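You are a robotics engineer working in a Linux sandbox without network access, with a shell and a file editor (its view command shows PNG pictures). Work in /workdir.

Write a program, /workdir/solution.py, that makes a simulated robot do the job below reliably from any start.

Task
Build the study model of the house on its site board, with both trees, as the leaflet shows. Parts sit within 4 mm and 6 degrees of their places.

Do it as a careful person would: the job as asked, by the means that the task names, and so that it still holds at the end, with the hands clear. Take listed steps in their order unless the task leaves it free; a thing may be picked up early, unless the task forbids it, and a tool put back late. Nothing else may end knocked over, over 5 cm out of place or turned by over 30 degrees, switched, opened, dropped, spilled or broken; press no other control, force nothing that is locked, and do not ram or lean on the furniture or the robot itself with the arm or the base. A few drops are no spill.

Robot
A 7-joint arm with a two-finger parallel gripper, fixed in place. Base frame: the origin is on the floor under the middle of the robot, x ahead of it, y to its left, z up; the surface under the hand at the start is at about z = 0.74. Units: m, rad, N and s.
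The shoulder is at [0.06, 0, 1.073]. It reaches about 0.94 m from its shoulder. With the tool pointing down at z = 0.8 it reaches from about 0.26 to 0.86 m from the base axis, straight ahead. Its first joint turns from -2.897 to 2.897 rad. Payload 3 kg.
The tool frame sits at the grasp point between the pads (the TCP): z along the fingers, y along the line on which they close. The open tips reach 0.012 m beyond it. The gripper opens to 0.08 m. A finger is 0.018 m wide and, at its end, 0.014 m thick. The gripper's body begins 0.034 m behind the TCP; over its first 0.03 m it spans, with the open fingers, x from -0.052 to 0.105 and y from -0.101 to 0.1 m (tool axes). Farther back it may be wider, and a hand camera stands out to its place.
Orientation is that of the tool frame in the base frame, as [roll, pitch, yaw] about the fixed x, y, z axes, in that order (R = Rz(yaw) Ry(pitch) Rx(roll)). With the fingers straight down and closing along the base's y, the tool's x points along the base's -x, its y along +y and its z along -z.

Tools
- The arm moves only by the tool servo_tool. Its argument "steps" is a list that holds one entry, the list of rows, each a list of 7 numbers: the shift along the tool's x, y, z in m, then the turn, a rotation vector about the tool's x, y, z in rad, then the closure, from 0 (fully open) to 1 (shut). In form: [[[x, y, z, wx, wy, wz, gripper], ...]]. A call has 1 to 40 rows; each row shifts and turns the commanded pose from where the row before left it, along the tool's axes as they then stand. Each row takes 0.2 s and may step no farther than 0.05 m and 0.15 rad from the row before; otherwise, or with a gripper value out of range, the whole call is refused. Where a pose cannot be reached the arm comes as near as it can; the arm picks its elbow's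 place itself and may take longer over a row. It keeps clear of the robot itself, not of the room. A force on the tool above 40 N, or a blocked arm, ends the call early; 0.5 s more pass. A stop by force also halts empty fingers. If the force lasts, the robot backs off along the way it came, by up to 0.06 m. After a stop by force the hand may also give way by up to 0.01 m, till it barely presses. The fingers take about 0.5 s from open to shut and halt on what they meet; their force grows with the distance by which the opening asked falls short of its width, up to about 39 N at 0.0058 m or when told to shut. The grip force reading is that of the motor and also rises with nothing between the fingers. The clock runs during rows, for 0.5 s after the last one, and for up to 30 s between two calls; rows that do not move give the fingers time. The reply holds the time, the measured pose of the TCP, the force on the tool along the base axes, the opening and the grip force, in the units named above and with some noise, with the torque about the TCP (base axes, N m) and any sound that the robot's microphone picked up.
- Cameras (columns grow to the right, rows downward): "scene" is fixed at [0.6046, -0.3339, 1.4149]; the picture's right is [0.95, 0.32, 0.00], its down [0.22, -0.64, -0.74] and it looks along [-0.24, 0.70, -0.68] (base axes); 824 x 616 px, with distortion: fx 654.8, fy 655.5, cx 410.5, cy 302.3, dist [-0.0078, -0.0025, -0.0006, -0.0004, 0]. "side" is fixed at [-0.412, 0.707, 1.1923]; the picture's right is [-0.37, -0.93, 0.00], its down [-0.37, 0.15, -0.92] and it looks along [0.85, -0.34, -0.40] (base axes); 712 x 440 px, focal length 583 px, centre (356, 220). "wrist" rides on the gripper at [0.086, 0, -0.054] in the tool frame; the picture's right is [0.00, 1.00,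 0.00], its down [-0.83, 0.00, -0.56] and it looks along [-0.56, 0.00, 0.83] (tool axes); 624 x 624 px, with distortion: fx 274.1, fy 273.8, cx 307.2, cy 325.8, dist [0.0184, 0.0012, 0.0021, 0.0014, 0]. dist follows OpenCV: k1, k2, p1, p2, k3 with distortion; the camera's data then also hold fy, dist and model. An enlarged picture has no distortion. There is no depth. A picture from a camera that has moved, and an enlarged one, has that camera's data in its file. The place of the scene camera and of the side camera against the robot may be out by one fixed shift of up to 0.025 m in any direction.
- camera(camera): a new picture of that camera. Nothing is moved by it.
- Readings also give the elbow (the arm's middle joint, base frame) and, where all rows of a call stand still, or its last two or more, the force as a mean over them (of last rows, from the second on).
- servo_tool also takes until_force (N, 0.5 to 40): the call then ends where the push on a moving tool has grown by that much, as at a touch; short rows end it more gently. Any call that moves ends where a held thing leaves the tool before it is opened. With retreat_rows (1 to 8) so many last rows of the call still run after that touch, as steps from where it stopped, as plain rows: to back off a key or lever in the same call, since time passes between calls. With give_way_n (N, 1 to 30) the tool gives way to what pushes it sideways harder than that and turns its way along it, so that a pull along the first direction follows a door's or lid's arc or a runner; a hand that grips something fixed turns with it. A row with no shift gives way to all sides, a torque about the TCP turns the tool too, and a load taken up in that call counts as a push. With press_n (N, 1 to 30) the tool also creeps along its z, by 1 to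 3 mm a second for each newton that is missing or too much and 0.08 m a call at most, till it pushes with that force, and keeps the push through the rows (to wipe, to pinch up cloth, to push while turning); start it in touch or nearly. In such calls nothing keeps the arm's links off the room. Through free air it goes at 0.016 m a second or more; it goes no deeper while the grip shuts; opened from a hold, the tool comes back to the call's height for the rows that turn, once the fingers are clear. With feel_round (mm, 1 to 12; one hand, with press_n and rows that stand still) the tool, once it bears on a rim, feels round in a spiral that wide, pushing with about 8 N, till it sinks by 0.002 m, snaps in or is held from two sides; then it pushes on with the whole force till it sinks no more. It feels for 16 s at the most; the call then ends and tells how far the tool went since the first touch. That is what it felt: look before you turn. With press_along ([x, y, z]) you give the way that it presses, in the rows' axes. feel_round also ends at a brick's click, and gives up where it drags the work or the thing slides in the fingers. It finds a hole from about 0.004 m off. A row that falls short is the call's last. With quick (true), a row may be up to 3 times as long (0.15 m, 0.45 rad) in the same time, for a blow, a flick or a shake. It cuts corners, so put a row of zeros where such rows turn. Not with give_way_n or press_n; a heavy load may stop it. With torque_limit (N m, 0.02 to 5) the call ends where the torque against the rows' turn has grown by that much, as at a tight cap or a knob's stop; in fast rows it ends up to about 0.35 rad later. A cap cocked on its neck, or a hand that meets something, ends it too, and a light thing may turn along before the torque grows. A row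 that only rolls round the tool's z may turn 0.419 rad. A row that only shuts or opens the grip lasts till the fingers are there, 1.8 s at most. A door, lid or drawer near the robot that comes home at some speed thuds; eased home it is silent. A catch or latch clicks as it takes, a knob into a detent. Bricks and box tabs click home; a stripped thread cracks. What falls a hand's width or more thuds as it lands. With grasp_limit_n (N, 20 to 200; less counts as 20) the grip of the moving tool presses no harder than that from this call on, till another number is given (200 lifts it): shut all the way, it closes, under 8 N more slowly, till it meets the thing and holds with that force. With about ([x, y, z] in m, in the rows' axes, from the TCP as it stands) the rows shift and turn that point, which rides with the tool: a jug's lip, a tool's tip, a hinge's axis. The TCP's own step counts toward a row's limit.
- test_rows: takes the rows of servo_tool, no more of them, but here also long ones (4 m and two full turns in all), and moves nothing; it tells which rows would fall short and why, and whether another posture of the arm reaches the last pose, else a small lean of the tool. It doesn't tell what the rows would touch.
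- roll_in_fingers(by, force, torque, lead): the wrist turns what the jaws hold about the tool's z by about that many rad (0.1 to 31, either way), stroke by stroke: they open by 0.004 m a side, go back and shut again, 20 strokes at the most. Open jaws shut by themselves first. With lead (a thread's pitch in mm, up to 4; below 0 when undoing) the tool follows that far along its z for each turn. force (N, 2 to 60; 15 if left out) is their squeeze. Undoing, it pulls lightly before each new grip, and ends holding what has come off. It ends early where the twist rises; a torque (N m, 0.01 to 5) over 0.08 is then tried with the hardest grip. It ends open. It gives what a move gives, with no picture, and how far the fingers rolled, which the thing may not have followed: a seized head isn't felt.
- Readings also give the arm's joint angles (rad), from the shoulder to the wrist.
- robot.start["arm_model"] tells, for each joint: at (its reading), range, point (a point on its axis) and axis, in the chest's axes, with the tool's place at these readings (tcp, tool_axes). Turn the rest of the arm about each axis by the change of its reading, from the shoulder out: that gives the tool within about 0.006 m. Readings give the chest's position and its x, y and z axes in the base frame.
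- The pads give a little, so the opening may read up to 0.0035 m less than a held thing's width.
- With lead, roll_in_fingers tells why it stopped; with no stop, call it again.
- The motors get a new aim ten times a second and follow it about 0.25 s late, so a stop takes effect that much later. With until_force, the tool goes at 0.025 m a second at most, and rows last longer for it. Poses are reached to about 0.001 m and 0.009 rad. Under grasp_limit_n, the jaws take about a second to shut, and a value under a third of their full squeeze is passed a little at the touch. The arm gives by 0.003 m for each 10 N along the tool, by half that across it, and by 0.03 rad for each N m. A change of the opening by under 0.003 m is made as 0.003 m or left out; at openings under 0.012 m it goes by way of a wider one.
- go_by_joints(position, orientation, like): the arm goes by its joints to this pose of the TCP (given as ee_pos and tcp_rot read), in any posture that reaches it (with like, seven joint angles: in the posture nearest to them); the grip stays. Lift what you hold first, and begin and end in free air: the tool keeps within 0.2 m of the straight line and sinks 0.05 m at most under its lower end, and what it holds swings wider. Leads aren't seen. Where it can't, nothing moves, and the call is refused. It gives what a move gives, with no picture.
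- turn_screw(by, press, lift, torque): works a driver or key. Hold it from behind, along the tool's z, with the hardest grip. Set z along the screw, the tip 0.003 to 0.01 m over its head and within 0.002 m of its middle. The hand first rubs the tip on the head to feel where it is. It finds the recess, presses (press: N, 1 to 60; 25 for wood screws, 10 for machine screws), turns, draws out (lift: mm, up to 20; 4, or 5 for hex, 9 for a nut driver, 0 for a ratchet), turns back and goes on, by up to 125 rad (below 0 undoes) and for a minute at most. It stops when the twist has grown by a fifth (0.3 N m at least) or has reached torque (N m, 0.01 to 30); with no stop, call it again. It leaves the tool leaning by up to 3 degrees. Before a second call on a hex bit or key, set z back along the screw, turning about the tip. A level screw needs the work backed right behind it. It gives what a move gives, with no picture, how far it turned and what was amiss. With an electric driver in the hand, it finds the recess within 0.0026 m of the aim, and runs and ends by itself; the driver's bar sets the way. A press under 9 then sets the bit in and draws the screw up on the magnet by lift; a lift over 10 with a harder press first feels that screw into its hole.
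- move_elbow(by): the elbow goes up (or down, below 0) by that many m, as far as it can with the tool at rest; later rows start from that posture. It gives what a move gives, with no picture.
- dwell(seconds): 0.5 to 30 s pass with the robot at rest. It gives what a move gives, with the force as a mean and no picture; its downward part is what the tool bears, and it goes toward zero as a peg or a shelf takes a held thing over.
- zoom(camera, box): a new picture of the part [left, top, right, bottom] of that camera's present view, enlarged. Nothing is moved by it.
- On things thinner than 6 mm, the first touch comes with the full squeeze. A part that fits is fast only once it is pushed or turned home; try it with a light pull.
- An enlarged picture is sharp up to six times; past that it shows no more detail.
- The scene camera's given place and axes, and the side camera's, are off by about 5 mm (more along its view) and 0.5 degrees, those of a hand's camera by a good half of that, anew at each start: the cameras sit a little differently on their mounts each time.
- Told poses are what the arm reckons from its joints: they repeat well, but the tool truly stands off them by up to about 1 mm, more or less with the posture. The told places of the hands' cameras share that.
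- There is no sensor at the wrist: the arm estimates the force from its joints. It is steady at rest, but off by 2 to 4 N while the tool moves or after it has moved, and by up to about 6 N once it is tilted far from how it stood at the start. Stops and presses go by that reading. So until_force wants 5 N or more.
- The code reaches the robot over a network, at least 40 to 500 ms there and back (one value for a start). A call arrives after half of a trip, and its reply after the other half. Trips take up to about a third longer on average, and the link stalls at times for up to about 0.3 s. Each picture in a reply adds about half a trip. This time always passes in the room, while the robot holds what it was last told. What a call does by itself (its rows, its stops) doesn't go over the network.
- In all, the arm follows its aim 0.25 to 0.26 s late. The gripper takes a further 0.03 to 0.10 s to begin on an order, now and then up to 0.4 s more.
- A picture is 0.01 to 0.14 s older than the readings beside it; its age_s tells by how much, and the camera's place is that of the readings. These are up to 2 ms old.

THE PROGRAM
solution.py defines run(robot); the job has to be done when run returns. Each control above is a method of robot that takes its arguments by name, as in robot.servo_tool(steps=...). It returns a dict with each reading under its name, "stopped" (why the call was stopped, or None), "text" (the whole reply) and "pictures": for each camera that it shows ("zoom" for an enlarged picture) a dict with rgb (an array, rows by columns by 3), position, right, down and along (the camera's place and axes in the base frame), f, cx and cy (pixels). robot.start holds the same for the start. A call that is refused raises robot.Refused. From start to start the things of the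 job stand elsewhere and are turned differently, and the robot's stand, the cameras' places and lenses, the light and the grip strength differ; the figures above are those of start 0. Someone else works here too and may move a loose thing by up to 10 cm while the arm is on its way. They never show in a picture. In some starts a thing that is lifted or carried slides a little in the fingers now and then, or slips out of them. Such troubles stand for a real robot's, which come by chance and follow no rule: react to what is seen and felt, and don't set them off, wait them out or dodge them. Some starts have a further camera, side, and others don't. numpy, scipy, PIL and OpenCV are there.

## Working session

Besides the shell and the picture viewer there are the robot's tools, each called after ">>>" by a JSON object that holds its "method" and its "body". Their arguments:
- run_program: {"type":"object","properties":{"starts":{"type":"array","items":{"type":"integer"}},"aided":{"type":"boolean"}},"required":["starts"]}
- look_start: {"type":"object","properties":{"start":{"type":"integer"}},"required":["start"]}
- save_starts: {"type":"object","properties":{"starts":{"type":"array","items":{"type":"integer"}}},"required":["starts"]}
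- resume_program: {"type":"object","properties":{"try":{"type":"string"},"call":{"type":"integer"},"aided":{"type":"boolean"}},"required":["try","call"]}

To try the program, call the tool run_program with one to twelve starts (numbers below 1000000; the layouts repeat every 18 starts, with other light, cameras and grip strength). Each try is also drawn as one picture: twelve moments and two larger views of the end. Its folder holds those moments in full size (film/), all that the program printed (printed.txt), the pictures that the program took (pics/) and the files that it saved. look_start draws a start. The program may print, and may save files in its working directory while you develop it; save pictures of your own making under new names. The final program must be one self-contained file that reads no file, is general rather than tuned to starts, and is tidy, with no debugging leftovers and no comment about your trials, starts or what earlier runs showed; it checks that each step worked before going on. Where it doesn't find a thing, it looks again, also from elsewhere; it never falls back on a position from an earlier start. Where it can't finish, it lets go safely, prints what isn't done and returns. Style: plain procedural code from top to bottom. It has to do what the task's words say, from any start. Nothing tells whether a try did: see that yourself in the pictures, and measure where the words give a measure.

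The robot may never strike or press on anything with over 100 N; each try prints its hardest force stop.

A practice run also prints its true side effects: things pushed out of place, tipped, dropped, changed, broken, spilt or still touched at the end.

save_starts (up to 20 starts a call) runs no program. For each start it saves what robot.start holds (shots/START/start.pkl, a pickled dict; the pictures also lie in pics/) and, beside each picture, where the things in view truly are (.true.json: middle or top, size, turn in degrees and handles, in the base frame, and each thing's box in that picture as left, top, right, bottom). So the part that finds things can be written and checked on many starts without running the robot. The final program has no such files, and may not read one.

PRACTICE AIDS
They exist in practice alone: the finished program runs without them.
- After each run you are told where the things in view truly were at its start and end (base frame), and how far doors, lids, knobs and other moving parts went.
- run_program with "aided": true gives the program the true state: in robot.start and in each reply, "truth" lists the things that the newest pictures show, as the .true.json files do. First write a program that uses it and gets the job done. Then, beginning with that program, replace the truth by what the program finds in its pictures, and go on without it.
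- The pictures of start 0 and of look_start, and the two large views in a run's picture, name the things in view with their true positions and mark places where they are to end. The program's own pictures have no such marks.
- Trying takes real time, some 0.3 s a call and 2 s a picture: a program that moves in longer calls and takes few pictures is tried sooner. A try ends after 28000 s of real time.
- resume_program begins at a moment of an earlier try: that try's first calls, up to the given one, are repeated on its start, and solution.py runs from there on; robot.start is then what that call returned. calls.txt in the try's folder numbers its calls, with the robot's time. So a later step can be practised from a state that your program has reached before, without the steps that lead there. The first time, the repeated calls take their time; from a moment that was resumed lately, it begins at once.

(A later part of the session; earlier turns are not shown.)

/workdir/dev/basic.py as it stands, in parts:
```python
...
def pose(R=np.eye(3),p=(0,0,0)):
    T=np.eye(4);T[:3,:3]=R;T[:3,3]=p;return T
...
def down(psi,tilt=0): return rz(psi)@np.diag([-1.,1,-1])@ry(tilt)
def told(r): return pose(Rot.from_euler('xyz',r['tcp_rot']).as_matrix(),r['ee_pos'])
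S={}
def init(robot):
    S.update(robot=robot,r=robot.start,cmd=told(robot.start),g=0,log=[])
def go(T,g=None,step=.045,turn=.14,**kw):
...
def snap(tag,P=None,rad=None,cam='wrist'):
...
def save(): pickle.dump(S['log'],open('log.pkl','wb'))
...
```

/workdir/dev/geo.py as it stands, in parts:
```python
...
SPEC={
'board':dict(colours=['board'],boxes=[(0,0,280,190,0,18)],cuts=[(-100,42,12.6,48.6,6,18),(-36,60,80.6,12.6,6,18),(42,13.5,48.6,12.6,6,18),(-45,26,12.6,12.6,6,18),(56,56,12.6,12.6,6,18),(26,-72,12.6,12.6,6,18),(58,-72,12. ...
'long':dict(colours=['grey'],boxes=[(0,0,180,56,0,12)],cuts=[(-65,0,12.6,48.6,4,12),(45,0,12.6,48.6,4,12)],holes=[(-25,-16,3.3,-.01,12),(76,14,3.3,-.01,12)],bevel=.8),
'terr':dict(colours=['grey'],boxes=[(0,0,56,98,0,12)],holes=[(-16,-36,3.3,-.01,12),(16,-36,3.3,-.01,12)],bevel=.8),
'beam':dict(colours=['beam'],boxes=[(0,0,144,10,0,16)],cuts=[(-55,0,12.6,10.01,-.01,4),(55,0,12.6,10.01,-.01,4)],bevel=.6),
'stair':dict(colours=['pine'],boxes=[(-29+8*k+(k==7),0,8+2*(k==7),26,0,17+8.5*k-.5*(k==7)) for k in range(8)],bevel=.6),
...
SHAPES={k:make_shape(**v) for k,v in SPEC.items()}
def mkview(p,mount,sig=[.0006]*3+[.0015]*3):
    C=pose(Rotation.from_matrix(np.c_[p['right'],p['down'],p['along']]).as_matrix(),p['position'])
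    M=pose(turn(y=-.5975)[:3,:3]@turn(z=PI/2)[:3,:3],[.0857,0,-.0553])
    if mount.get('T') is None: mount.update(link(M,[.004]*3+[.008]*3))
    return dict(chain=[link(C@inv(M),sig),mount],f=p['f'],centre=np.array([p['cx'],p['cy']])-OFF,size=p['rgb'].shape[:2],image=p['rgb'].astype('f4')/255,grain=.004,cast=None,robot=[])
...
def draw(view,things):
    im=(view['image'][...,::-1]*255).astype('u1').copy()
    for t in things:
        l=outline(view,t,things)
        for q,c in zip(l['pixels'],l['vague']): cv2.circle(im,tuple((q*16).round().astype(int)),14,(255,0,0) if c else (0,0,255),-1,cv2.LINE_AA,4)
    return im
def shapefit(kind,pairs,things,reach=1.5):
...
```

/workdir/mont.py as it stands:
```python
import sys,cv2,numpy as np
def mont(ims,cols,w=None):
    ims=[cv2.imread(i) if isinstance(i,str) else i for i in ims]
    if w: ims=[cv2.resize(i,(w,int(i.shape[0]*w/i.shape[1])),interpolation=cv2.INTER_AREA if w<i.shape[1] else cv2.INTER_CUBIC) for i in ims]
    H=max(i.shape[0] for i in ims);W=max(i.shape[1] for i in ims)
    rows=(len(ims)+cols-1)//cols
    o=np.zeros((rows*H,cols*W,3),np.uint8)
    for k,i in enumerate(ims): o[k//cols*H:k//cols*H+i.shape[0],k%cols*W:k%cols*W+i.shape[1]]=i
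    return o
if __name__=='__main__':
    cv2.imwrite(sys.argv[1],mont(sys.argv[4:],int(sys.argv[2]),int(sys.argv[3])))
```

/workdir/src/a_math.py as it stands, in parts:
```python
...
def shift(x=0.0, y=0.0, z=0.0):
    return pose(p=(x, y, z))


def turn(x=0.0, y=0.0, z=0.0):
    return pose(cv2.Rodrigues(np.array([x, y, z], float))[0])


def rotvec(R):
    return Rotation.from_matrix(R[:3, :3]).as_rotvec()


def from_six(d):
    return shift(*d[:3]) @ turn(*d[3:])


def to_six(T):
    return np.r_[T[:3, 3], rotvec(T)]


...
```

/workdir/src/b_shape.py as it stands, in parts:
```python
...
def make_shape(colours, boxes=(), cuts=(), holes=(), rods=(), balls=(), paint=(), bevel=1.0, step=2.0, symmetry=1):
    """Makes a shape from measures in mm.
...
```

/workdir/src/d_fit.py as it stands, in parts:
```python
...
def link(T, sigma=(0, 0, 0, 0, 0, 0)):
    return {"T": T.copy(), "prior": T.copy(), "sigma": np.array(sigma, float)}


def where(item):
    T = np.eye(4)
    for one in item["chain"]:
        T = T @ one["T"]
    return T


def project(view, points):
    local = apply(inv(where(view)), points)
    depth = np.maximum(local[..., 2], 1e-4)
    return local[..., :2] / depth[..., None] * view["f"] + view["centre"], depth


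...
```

```bash
cd /workdir; cat dev/basic.py > solution.py; cat >> solution.py <<'E'
def run(robot):
    init(robot)
    T=pose(down(np.radians(49)),[.39,.45,.86]);go(T)
    def do(rows):
        S['r']=robot.servo_tool(steps=[[[*map(float,r),0] for r in rows]])
        p=robot.zoom(camera='wrist',box=[112,0,502,390])['pictures']['zoom'];S['log'].append((np.array(rows),p,S['r']))
    z=np.array([0,0,.001,0,0,0]);w=np.array([0,0,0,0,0,.001]);x=np.r_[T[0,:3],0,0,0]*.001;y=np.r_[T[1,:3],0,0,0]*.001
    do([0*z])
    for i in range(5): do([x])
    for i,d in enumerate((1.3,1.5,1.7,2.3,2.5,2.7,3.3,3.5,4.5,5.3,6.5,7.3,9.5,10.3,14.5,15.3,20.5,21.3)):
        do([(z+x+w*9)*d*(-1)**(i+1)])
    for i in range(6):
        do([-(z+x+w*9)*5,0*z,0*z,(z+x+w*9)*5.2])
    save()
E
cat > t4.py <<'E'
import sys,glob,json;sys.path[:0]=['dev']
from geo import *
L=pickle.load(open(sorted(glob.glob('runs/*/log.pkl'))[-1],'rb'))
r=json.load(open('shots/1/pics/000_scene.json'))['right'];a=np.arctan2(r[1],r[0]);print(np.degrees(a));Q=turn(z=-a)[:3,:3]
mount={};B=dict(kind='board',chain=[link(shift(.374,.468,.74)@turn(z=np.radians(-59)),[.003,.003,.003,.01,.01,.03])])
for n,(rows,p,r) in enumerate(L):
    v=mkview(p,mount,[.002]*3+[0]*3)
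    if n==0: fit([v],[B],[B['chain'][0]],[B],[8,5,3,2,1])
    fit([v],[B],[v['chain'][0]],[B],[2,1]);H=v['chain'][0]['T']
    if n: print('cmd',Q@H[:3,:3]@rows.sum(0)[:3]*1000,round(rows.sum(0)[5]*1000,1),'got',Q@(H[:3,3]-last[:3,3])*1000,rotvec(inv(last)@H)*1000)
    last=H
E
```

```text
(no output)
```

>>> {"method": "run_program", "body": {"starts": [1]}}

```text
start 1: the program crashed; ended at 45 s after 46 calls; force stops 0; side effects: none; picture: runs/007_start1/film.png
truly, at the start (base frame, m): site board middle [0.374, 0.468, 0.749], turned -59.0 degrees; window wall middle [0.249, 0.737, 0.778], turned -71.0 degrees; red wall middle [0.169, 0.753, 0.778], turned -71.0 degrees; blue wall middle [0.131, 0.651, 0.778], turned -71.0 degrees; model column middle [0.555, 0.29, 0.782], turned -50.0 degrees; model column middle [0.587, 0.251, 0.782], turned -50.0 degrees; model column middle [0.597, 0.325, 0.782], turned -50.0 degrees; model column middle [0.629, 0.287, 0.782], turned -50.0 degrees; model staircase middle [0.667, 0.082, 0.778], turned 29.0 degrees; long floor slab middle [0.548, 0.166, 0.746], turned -47.0 degrees; terrace slab middle [0.002, 0.615, 0.746], turned -22.0 degrees; notched wall middle [0.197, 0.674, 0.772], turned -71.0 degrees; notched wall middle [0.103, 0.73, 0.772], turned -71.0 degrees; roof beam middle [0.213, 0.354, 0.748], turned -43.0 degrees; roof beam middle [0.397, 0.213, 0.748], turned -140.0 degrees; roof slab middle [0.474, 0.122, 0.757], turned -38.0 degrees
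truly, at the end (base frame, m): site board middle [0.374, 0.468, 0.749], turned -59.0 degrees; window wall middle [0.249, 0.737, 0.778], turned -71.0 degrees; red wall middle [0.169, 0.753, 0.778], turned -71.0 degrees; blue wall middle [0.131, 0.651, 0.778], turned -71.0 degrees; model column middle [0.555, 0.29, 0.782], turned -50.0 degrees; model column middle [0.587, 0.251, 0.782], turned -50.0 degrees; model column middle [0.597, 0.325, 0.782], turned -50.0 degrees; model column middle [0.629, 0.287, 0.782], turned -50.0 degrees; model staircase middle [0.667, 0.082, 0.778], turned 29.0 degrees; long floor slab middle [0.548, 0.166, 0.746], turned -47.0 degrees; terrace slab middle [0.002, 0.615, 0.746], turned -22.0 degrees; notched wall middle [0.197, 0.674, 0.772], turned -71.0 degrees; notched wall middle [0.103, 0.73, 0.772], turned -71.0 degrees; roof beam middle [0.213, 0.354, 0.748], turned -43.0 degrees; roof beam middle [0.397, 0.213, 0.748], turned -140.0 degrees; roof slab middle [0.474, 0.122, 0.757], turned -38.0 degrees
Traceback (most recent call last):
  File "solution.py", line 50, in run
    do([(z+x+w*9)*d*(-1)**(i+1)])
    ~~^^^^^^^^^^^^^^^^^^^^^^^^^^^
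  File "solution.py", line 44, in do
    S['r']=robot.servo_tool(steps=[[[*map(float,r),0] for r in rows]])
           ~~~~~~~~~~~~~~~~^^^^^^^^^^^^^^^^^^^^^^^^^^^^^^^^^^^^^^^^^^^
Refused: row 1 steps farther than a row can; nothing moved
```

```bash
cd /workdir; python3 t4.py
```

```text
-99.30029985159089Traceback (most recent call last):
  File "/workdir/t4.py", line 6, in <module>
    for n,(rows,p,r) in enumerate(L):
          ^^^^^^^^^^
ValueError: too many values to unpack (expected 3)
```

```bash
cd /workdir; sed -i 's/,20.5,21.3//' solution.py
```

```text
(no output)
```

>>> {"method": "run_program", "body": {"starts": [1]}}

```text
start 1: the program ran to its end; ended at 59 s after 57 calls; force stops 0; side effects: none; picture: runs/008_start1/film.png
truly, at the start (base frame, m): site board middle [0.374, 0.468, 0.749], turned -59.0 degrees; window wall middle [0.249, 0.737, 0.778], turned -71.0 degrees; red wall middle [0.169, 0.753, 0.778], turned -71.0 degrees; blue wall middle [0.131, 0.651, 0.778], turned -71.0 degrees; model column middle [0.555, 0.29, 0.782], turned -50.0 degrees; model column middle [0.587, 0.251, 0.782], turned -50.0 degrees; model column middle [0.597, 0.325, 0.782], turned -50.0 degrees; model column middle [0.629, 0.287, 0.782], turned -50.0 degrees; model staircase middle [0.667, 0.082, 0.778], turned 29.0 degrees; long floor slab middle [0.548, 0.166, 0.746], turned -47.0 degrees; terrace slab middle [0.002, 0.615, 0.746], turned -22.0 degrees; notched wall middle [0.197, 0.674, 0.772], turned -71.0 degrees; notched wall middle [0.103, 0.73, 0.772], turned -71.0 degrees; roof beam middle [0.213, 0.354, 0.748], turned -43.0 degrees; roof beam middle [0.397, 0.213, 0.748], turned -140.0 degrees; roof slab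 middle [0.474, 0.122, 0.757], turned -38.0 degrees
truly, at the end (base frame, m): site board middle [0.374, 0.468, 0.749], turned -59.0 degrees; window wall middle [0.249, 0.737, 0.778], turned -71.0 degrees; red wall middle [0.169, 0.753, 0.778], turned -71.0 degrees; blue wall middle [0.131, 0.651, 0.778], turned -71.0 degrees; model column middle [0.555, 0.29, 0.782], turned -50.0 degrees; model column middle [0.587, 0.251, 0.782], turned -50.0 degrees; model column middle [0.597, 0.325, 0.782], turned -50.0 degrees; model column middle [0.629, 0.287, 0.782], turned -50.0 degrees; model staircase middle [0.667, 0.082, 0.778], turned 29.0 degrees; long floor slab middle [0.548, 0.166, 0.746], turned -47.0 degrees; terrace slab middle [0.002, 0.615, 0.746], turned -22.0 degrees; notched wall middle [0.197, 0.674, 0.772], turned -71.0 degrees; notched wall middle [0.103, 0.73, 0.772], turned -71.0 degrees; roof beam middle [0.213, 0.354, 0.748], turned -43.0 degrees; roof beam middle [0.397, 0.213, 0.748], turned -140.0 degrees; roof slab middle [0.474, 0.122, 0.757], turned -38.0 degrees
```

```bash
cd /workdir; python3 t4.py
```

```text
-99.30029985159089
cmd [-0.16  0.99 -0.  ] 0.0 got [-0.04  1.32  0.05] [ 0.34 -0.4  -0.03]
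cmd [-0.16  0.99 -0.  ] 0.0 got [-0.02  0.99  0.04] [-0.05  0.05 -0.23]
cmd [-0.16  0.99 -0.  ] 0.0 got [-0.98  1.05  0.02] [-0.21  0.09  0.2 ]
cmd [-0.16  0.99 -0.  ] 0.0 got [-0.04  0.97 -0.01] [0.2  0.1  0.06]
cmd [-0.16  0.99 -0.  ] 0.0 got [-0.01  1.03  0.04] [-0.07  0.26 -0.12]
cmd [ 0.22 -1.28  1.3 ] -11.7 got [-0.01 -1.04  1.03] [  0.1   -0.06 -16.95]
cmd [-0.24  1.48 -1.5 ] 13.5 got [-0.04  1.23 -1.21] [-0.26 -0.19 13.92]
cmd [ 0.3  -1.67  1.7 ] -15.3 got [ 0.03 -1.55  1.44] [  0.27  -0.2  -17.  ]
cmd [-0.35  2.27 -2.3 ] 20.7 got [-0.03  2.58 -2.52] [ 0.02 -0.57 23.23]
cmd [ 0.44 -2.46  2.5 ] -22.5 got [ 0.04 -2.79  2.76] [  0.12  -0.46 -20.04]
cmd [-0.42  2.66 -2.71] 24.3 got [-0.17  2.35 -2.37] [-0.26  0.62 17.27]
cmd [ 0.6  -3.24  3.31] -29.7 got [ 0.05 -2.94  3.04] [ -0.26  -0.01 -25.82]
cmd [-0.53  3.45 -3.51] 31.5 got [-0.05  3.52 -3.42] [ 0.38 -0.55 32.45]
cmd [ 0.85 -4.41  4.51] -40.5 got [ 0.22 -4.55  4.57] [ -0.12   0.35 -38.46]
cmd [-0.75  5.24 -5.31] 47.7 got [-1.16  5.17 -4.94] [ 0.39 -0.29 47.33]
cmd [ 1.29 -6.36  6.51] -58.5 got [ 1.51 -6.65  6.2 ] [ -0.4    0.23 -58.55]
cmd [-1.    7.22 -7.31] 65.7 got [-1.76  7.37 -7.28] [ 0.12 -0.89 64.17]
cmd [ 2.11 -9.26  9.5 ] -85.5 got [ 1.27 -9.77  9.42] [  0.4   -1.12 -86.01]
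cmd [ -1.36  10.23 -10.28] 92.7 got [ -1.85  10.45 -10.54] [ 0.87 -1.5  92.59]
cmd [  3.77 -14.    14.5 ] -130.5 got [  1.67 -15.05  14.58] [  -0.89    1.12 -131.78]
cmd [ -1.92  15.19 -15.29] 137.7 got [ -3.83  15.28 -14.99] [  0.64   0.4  136.88]
cmd [-0.02  0.2  -0.2 ] 1.8 got [-0.74 -0.16 -0.86] [1.   0.28 3.45]
cmd [-0.02  0.2  -0.2 ] 1.8 got [-0.3   0.07 -0.19] [ 0.59 -0.91 -0.33]
cmd [-0.02  0.2  -0.2 ] 1.8 got [-0.22  0.29 -0.08] [ 0.63 -0.52 -0.57]
cmd [-0.02  0.2  -0.2 ] 1.8 got [-0.26  0.11 -0.02] [-0.    0.95  1.94]
cmd [-0.02  0.2  -0.2 ] 1.8 got [-0.25  0.11  0.09] [ 0.75 -0.48  5.47]
cmd [-0.02  0.2  -0.2 ] 1.8 got [-0.02 -0.32 -0.71] [ 0.24 -0.03 -0.42]
```

```bash
cd /workdir; cat dev/basic.py > solution.py; cat >> solution.py <<'E'
def fix(T):
    go(T);S['cmd']=told(S['r']);go(T)
def grip(w): 
    S['g']=1-w/.08;S['r']=r=S['robot'].servo_tool(steps=[[[0,0,0,0,0,0,S['g']]]]);print('grip',w,r['opening'],r['gripper_force'],r['contact_force'])
def run(robot):
    init(robot)
    for c in('scene','side'): snap('board',[.411,.438,.75],.16,c)
    for psi in (90,10):
        fix(pose(down(np.radians(psi)),[.69,.26,.87]));snap('tree',[.69,.26,.78],.07)
    snap('tree',[.69,.26,.78],.07,'scene')
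    for name,P,psi,w in (('roof',[.5325,.0422,.774],-45.55,.045),('column',[.593,.2737,.803],43.7,.03),('red',[.1599,.7146,.798],125.5,.035)):
        R=down(np.radians(psi));G=pose(R,P);U=pose(R,[P[0],P[1],.87])
        fix(U);grip(w);fix(G);snap(name+'0',P,.06);grip(0);snap(name+'1',P,.06);go(U);print(S['r']['text']);snap(name+'2',U[:3,3]-[0,0,.02],.05)
        for a in ((-25,65) if name!='column' else (20,)):
            H=pose(down(np.radians(a)),[.3,.38,1.15]);go(H);print(S['r']['opening']);snap(name+'3',H[:3,3]-[0,0,.02],.06,'side')
            if name=='roof': snap('hand',H[:3,3]+[0,0,.07],.12,'side')
        go(U);fix(U);G[2,3]+=.012;fix(G);snap(name+'4',G[:3,3]-[0,0,.03],.05);G[2,3]-=.014;go(G,step=.002,until_force=6);print(S['r']['text']);grip(w);go(U)
    save()
E
```

```text
(no output)
```

>>> {"method": "run_program", "body": {"starts": [0]}}

```text
start 0: the program ran to its end; ended at 111 s after 78 calls; force stops 0; side effects: none; picture: runs/009_start0/film.png
truly, at the start (base frame, m): site board middle [0.411, 0.438, 0.749], turned 139.0 degrees; window wall middle [0.241, 0.721, 0.778], turned -54.0 degrees; red wall middle [0.159, 0.715, 0.778], turned -54.0 degrees; blue wall middle [0.151, 0.606, 0.778], turned -54.0 degrees; model column middle [0.559, 0.31, 0.782], turned -47.0 degrees; model column middle [0.593, 0.274, 0.782], turned -47.0 degrees; model column middle [0.599, 0.348, 0.782], turned -47.0 degrees; model column middle [0.633, 0.312, 0.782], turned -47.0 degrees; model staircase middle [0.455, 0.181, 0.778], turned 23.0 degrees; long floor slab middle [0.584, 0.115, 0.746], turned 140.0 degrees; terrace slab middle [0.111, 0.489, 0.746], turned 142.0 degrees; notched wall middle [0.208, 0.646, 0.772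], turned -54.0 degrees; notched wall middle [0.102, 0.674, 0.772], turned -54.0 degrees; roof beam middle [0.297, 0.222, 0.748], turned -50.0 degrees; roof beam middle [0.292, 0.325, 0.748], turned 112.0 degrees; roof slab middle [0.533, 0.042, 0.757], turned -45.0 degrees
truly, at the end (base frame, m): site board middle [0.411, 0.438, 0.749], turned 139.0 degrees; window wall middle [0.241, 0.721, 0.778], turned -54.0 degrees; red wall middle [0.159, 0.716, 0.778], turned -55.0 degrees; blue wall middle [0.151, 0.606, 0.778], turned -54.0 degrees; model column middle [0.559, 0.31, 0.782], turned -47.0 degrees; model column middle [0.592, 0.274, 0.783], turned -46.0 degrees; model column middle [0.599, 0.348, 0.782], turned -47.0 degrees; model column middle [0.633, 0.312, 0.782], turned -47.0 degrees; model staircase middle [0.455, 0.181, 0.778], turned 23.0 degrees; long floor slab middle [0.584, 0.115, 0.746], turned 140.0 degrees; terrace slab middle [0.111, 0.489, 0.746], turned 142.0 degrees; notched wall middle [0.208, 0.646, 0.772], turned -54.0 degrees; notched wall middle [0.102, 0.674, 0.772], turned -54.0 degrees; roof beam middle [0.297, 0.222, 0.748], turned -50.0 degrees; roof beam middle [0.292, 0.325, 0.748], turned 112.0 degrees; roof slab middle [0.533, 0.042, 0.757], turned -46.0 degrees
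.4
joint angles: [0.7, 0.442, -0.23, 2.037, 0.157, 0.677, -0.396]
elbow: [0.2309, 0.1191, 1.324]
joints allow a turn about the tool's z of: [2.967, -4.014]
chest position: [0.0001, 0.0001, 1.0729]
chest axes: [[1.0, 0.0, 0.0], [0.0, 1.0, 0.0], [0.0, 0.0, 1.0]]
0.012
STOP time_s: 73.3
ee_pos: [0.5926, 0.2734, 0.8028]
tcp_rot: [3.138, -0.003, -2.38]
contact_force: [-0.5, 1.8, 2.6]
wrist_torque: [-0.12, -0.07, 0.24]
opening: 0.012
gripper_force: 39.8
joint angles: [0.696, 0.585, -0.216, 2.014, 0.227, 0.569, -0.44]
elbow: [0.257, 0.141, 1.2919]
joints allow a turn about the tool's z of: [2.967, -4.014]
chest position: [0.0001, 0.0001, 1.0729]
chest axes: [[1.0, 0.0, 0.0], [0.0, 1.0, 0.0], [0.0, 0.0, 1.0]]
stopped in row 8: the force on the tool changed by as much as was asked; the commanded pose now lies on the row's line, as far along as the tool got
time_s: 73.3
ee_pos: [0.5926, 0.2734, 0.8028]
tcp_rot: [3.138, -0.003, -2.38]
contact_force: [-0.5, 1.8, 2.6]
wrist_torque: [-0.12, -0.07, 0.24]
opening: 0.012
gripper_force: 39.8
joint angles: [0.696, 0.585, -0.216, 2.014, 0.227, 0.569, -0.44]
elbow: [0.257, 0.141, 1.2919]
joints allow a turn about the tool's z of: [2.967, -4.014]
chest position: [0.0001, 0.0001, 1.0729]
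chest axes: [[1.0, 0.0, 0.0], [0.0, 1.0, 0.0], [0.0, 0.0, 1.0]]
stopped in row 8: the force on the tool changed by as much as was asked; the commanded pose now lies on the row's line, as far along as the tool got
grip 0.03 0.03 0.0 [-0.5, 1.8, 2.3]
grip 0.035 0.035 0.0 [0.7, 2.1, -1.2]
grip 0 0.012 39.1 [0.1, 1.1, 0.2]
time_s: 88.2
ee_pos: [0.1595, 0.7143, 0.8696]
tcp_rot: [-3.142, -0.002, -0.958]
contact_force: [0.8, 3.8, -0.9]
wrist_torque: [-0.44, 0.07, -0.06]
opening: 0.012
gripper_force: 38.9
joint angles: [1.292, 0.773, 0.182, 1.457, -0.159, 0.927, -0.667]
elbow: [0.1231, 0.2721, 1.2431]
joints allow a turn about the tool's z of: [3.142, -3.316]
chest position: [0.0001, 0.0002, 1.0729]
chest axes: [[1.0, 0.0, 0.0], [0.0, 1.0, -0.0001], [0.0, 0.0001, 1.0]]
0.012
0.012
time_s: 108.7
ee_pos: [0.1595, 0.7153, 0.7978]
tcp_rot: [3.141, 0.002, -0.956]
contact_force: [1.5, -0.4, 5.9]
wrist_torque: [-0.1, 0.19, 0.04]
opening: 0.012
gripper_force: 38.6
joint angles: [1.496, 0.894, -0.08, 1.433, 0.087, 0.817, -0.799]
elbow: [0.089, 0.2959, 1.2069]
joints allow a turn about the tool's z of: [3.142, -3.142]
chest position: [0.0001, -0.0, 1.0729]
chest axes: [[1.0, 0.0, 0.0], [0.0, 1.0, 0.0001], [0.0, -0.0001, 1.0]]
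grip 0.035 0.035 0.1 [2.0, 1.3, 2.0]
```

```bash
cd /workdir; d=$(ls -d runs/* | tail -1); cp $d/log.pkl dev/geo1.pkl; grep -v 'chest\|elbow\|joint\|time_s\|torque\|tcp_rot' $d/printed.txt | tr '\n' ' '; python3 -c "
import pickle,cv2
from mont import mont
L=pickle.load(open('$d/log.pkl','rb'))
print([(i,l[0]) for i,l in enumerate(L)])
a=mont([l[2]['rgb'][...,::-1] for l in L[2:] if l[1]=='side'],4,495);b=mont([l[2]['rgb'][...,::-1] for l in L if l[1]=='wrist' and l[0][-1]!='0'][1:],5,396)
import numpy as np
cv2.imwrite('/tmp/a.png',np.vstack([a,b]))"
```

```text
grip 0.045 0.0451 0.0 [-0.4, 1.2, -0.8] grip 0 0.0213 38.6 [1.7, 1.3, -0.1] ee_pos: [0.5318, 0.0428, 0.871] contact_force: [0.0, 2.4, -3.0] opening: 0.0213 gripper_force: 39.2 0.021 0.021 ee_pos: [0.5334, 0.0422, 0.7789] contact_force: [-0.6, 1.0, 1.9] opening: 0.021 gripper_force: 38.9 stopped in row 6: the force on the tool changed by as much as was asked; the commanded pose now lies on the row's line, as far along as the tool got ee_pos: [0.5334, 0.0422, 0.7789] contact_force: [-0.6, 1.0, 1.9] opening: 0.021 gripper_force: 38.9 stopped in row 6: the force on the tool changed by as much as was asked; the commanded pose now lies on the row's line, as far along as the tool got grip 0.045 0.0451 0.0 [0.4, 1.0, 1.4] grip 0.03 0.0302 0.1 [-0.6, 3.4, 0.8] grip 0 0.012 39.3 [0.0, 1.8, 0.8] ee_pos: [0.5928, 0.2732, 0.8701] contact_force: [0.2, 1.4, 0.2] opening: 0.012 gripper_force: 39.4 0.012 ee_pos: [0.5926, 0.2734, 0.8028] contact_force: [-0.5, 1.8, 2.6] opening: 0.012 gripper_force: 39.8 stopped in row 8: the force on the tool changed by as much as was asked; the commanded pose now lies on the row's line, as far along as the tool got ee_pos: [0.5926, 0.2734, 0.8028] contact_force: [-0.5, 1.8, 2.6] opening: 0.012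 gripper_force: 39.8 stopped in row 8: the force on the tool changed by as much as was asked; the commanded pose now lies on the row's line, as far along as the tool got grip 0.03 0.03 0.0 [-0.5, 1.8, 2.3] grip 0.035 0.035 0.0 [0.7, 2.1, -1.2] grip 0 0.012 39.1 [0.1, 1.1, 0.2] ee_pos: [0.1595, 0.7143, 0.8696] contact_force: [0.8, 3.8, -0.9] opening: 0.012 gripper_force: 38.9 0.012 0.012 ee_pos: [0.1595, 0.7153, 0.7978] contact_force: [1.5, -0.4, 5.9] opening: 0.012 gripper_force: 38.6 grip 0.035 0.035 0.1 [2.0, 1.3, 2.0] [(0, 'board'), (1, 'board'), (2, 'tree'), (3, 'tree'), (4, 'tree'), (5, 'roof0'), (6, 'roof1'), (7, 'roof2'), (8, 'roof3'), (9, 'hand'), (10, 'roof3'), (11, 'hand'), (12, 'roof4'), (13, 'column0'), (14, 'column1'), (15, 'column2'), (16, 'column3'), (17, 'column4'), (18, 'red0'), (19, 'red1'), (20, 'red2'), (21, 'red3'), (22, 'red3'), (23, 'red4')]
```

View /tmp/a.png

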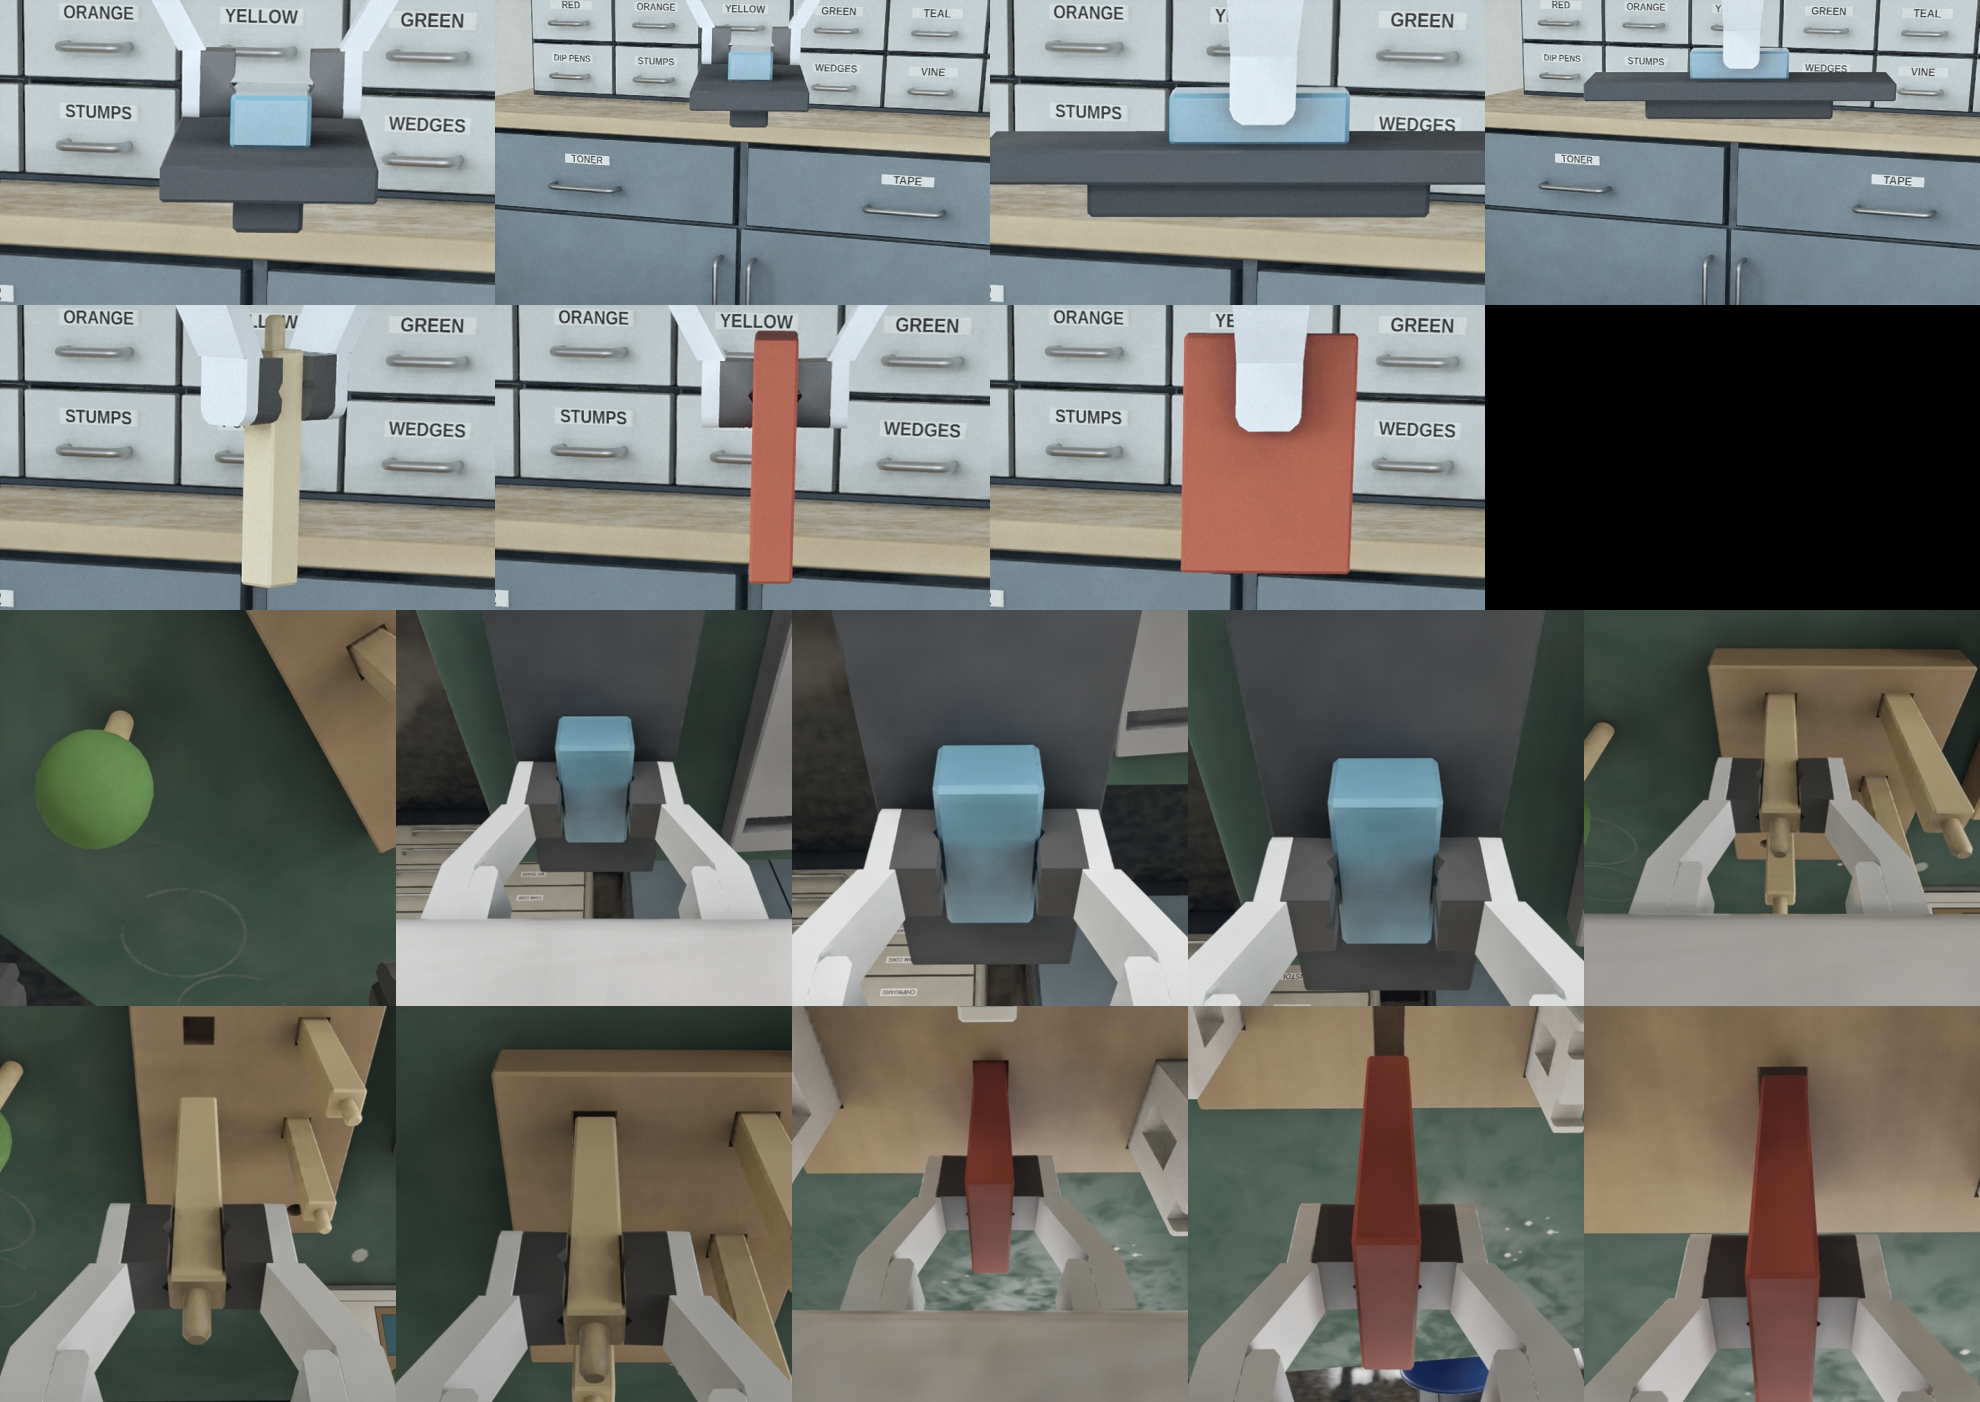

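```bash
cd /workdir; cat > t5.py <<'E'
import sys,glob,json;sys.path[:0]=['dev']
from geo import *
L=pickle.load(open('dev/geo1.pkl','rb'));mount={}
SPEC['roof']=dict(colours=['dark','blue'],boxes=[(0,0,95,18.8,0,11),(0,0,156,56,11,20),(0,0,50,22,20,33.5)],bevel=.8)
SPEC['tree']=dict(colours=['pine','leaf'],rods=[(0,0,5,-.01,50)],balls=[(62,18)],bevel=.8)
for k in SPEC: SHAPES[k]=make_shape(**SPEC[k])
cams={}
def mv(l):
    if l[1]=='wrist': return mkview(l[2],mount)
    v=mkview(l[2],{});C=where(v);v['chain']=[cams.setdefault(l[1],link(C,[.02]*3+[.01]*3))];return v
V=[mv(l) for l in L];mount['T']=mount['T']@from_six(np.array([0.97,0.46,-3.3,1.07,-4.34,1.61])/1000)
B=dict(kind='board',chain=[link(shift(.411,.438,.74)@turn(z=np.radians(138.7)))])
for i in(0,1): fit([V[i]],[B],V[i]['chain'],[B],[30,20,12,8,5,3,2,2]);c=V[i]['chain'][0];print(to_six(inv(c['prior'])@c['T'])*1000)
from scipy.optimize import least_squares
cs=[]
for i in(2,3,4):
    im=V[i]['image'];m=(im[...,1]>1.5*im[...,2])&(im[...,1]>1.25*im[...,0])&(im[...,1]>.15);cs.append(np.median(np.argwhere(m),0)[::-1])
x=least_squares(lambda x:np.concatenate([project(V[i+2],x)[0]-cs[i] for i in range(3)]),[.69,.26,.8]).x;print(x)
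T=dict(kind='tree',chain=[link(shift(x[0],x[1],.74),[.003,.003,0,0,0,0])])
fit(V[2:4],[T],T['chain'],[T],[5,3,2]);shapefit('tree',[(v,T) for v in V[2:4]],[T],4)
out=[draw(V[4],[T])]
prs=[]
for i in(8,10):
    R=dict(kind='roof',chain=[link(told_(L[i][3]) if 0 else pose(Rotation.from_euler('xyz',L[i][3]['tcp_rot']).as_matrix(),L[i][3]['ee_pos'])@turn(y=PI)@shift(z=-.038),[.004]*3+[.05]*3)])
    fit(V[i:i+2],[R],R['chain'],[R],[8,5,3,2,1.5]);prs+=[(V[i],R),(V[i+1],R)];out.append(draw(V[i],[R]))
shapefit('roof',prs,[],1.5)
SHAPES['hand']=make_shape(['white'],boxes=[(0,0,64,202,-110,-34),(-26,0,52,40,-100,-34),(70,0,90,40,-130,-34),(0,0,110,110,-270,-110),(0,47,18,14,-8,12),(0,-47,18,14,-8,12)],step=4)
for s in (0,11,5,9,3,10):
    st=pickle.load(open(f'shots/{s}/start.pkl','rb'));v=mkview(st['pictures']['scene'],{})
    H=dict(kind='hand',chain=[link(pose(Rotation.from_euler('xyz',st['tcp_rot']).as_matrix(),st['ee_pos']))])
    u=project(v,np.array(st['ee_pos'])+[0,0,.05])[0].astype(int);x0=max(0,u[0]-110);y0=max(0,u[1]-80)
    v['image']=cv2.resize(v['image'][y0:y0+160,x0:x0+220],None,fx=3,fy=3);v['f']*=3;v['centre']=(v['centre']-[x0,y0])*3+1;v['size']=(480,660)
    out.append(draw(v,[H]))
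cv2.imwrite('/tmp/a.png',mont(out,3,600))
E
python3 t5.py
```

```text
[ -2.83 -17.31 -12.05  -9.49  -2.    -2.09]
[ -4.58  -9.4  -10.62   2.24  -3.78  -1.72]
[0.68 0.23 0.8 ]
tree med res 0.095 bevel 0.72
    rods    0.28     0.16     5.08    -0.09?   50.00?
    balls   58.38    18.04 
roof med res 0.076 bevel 1.14
    boxes   -0.09     0.03    96.11    18.76    -0.21    11.00?
    boxes   -0.18    -0.03   155.64    56.11    11.04    20.08 
    boxes   -0.00    -0.00    49.94    21.96    20.00?   33.46 
```

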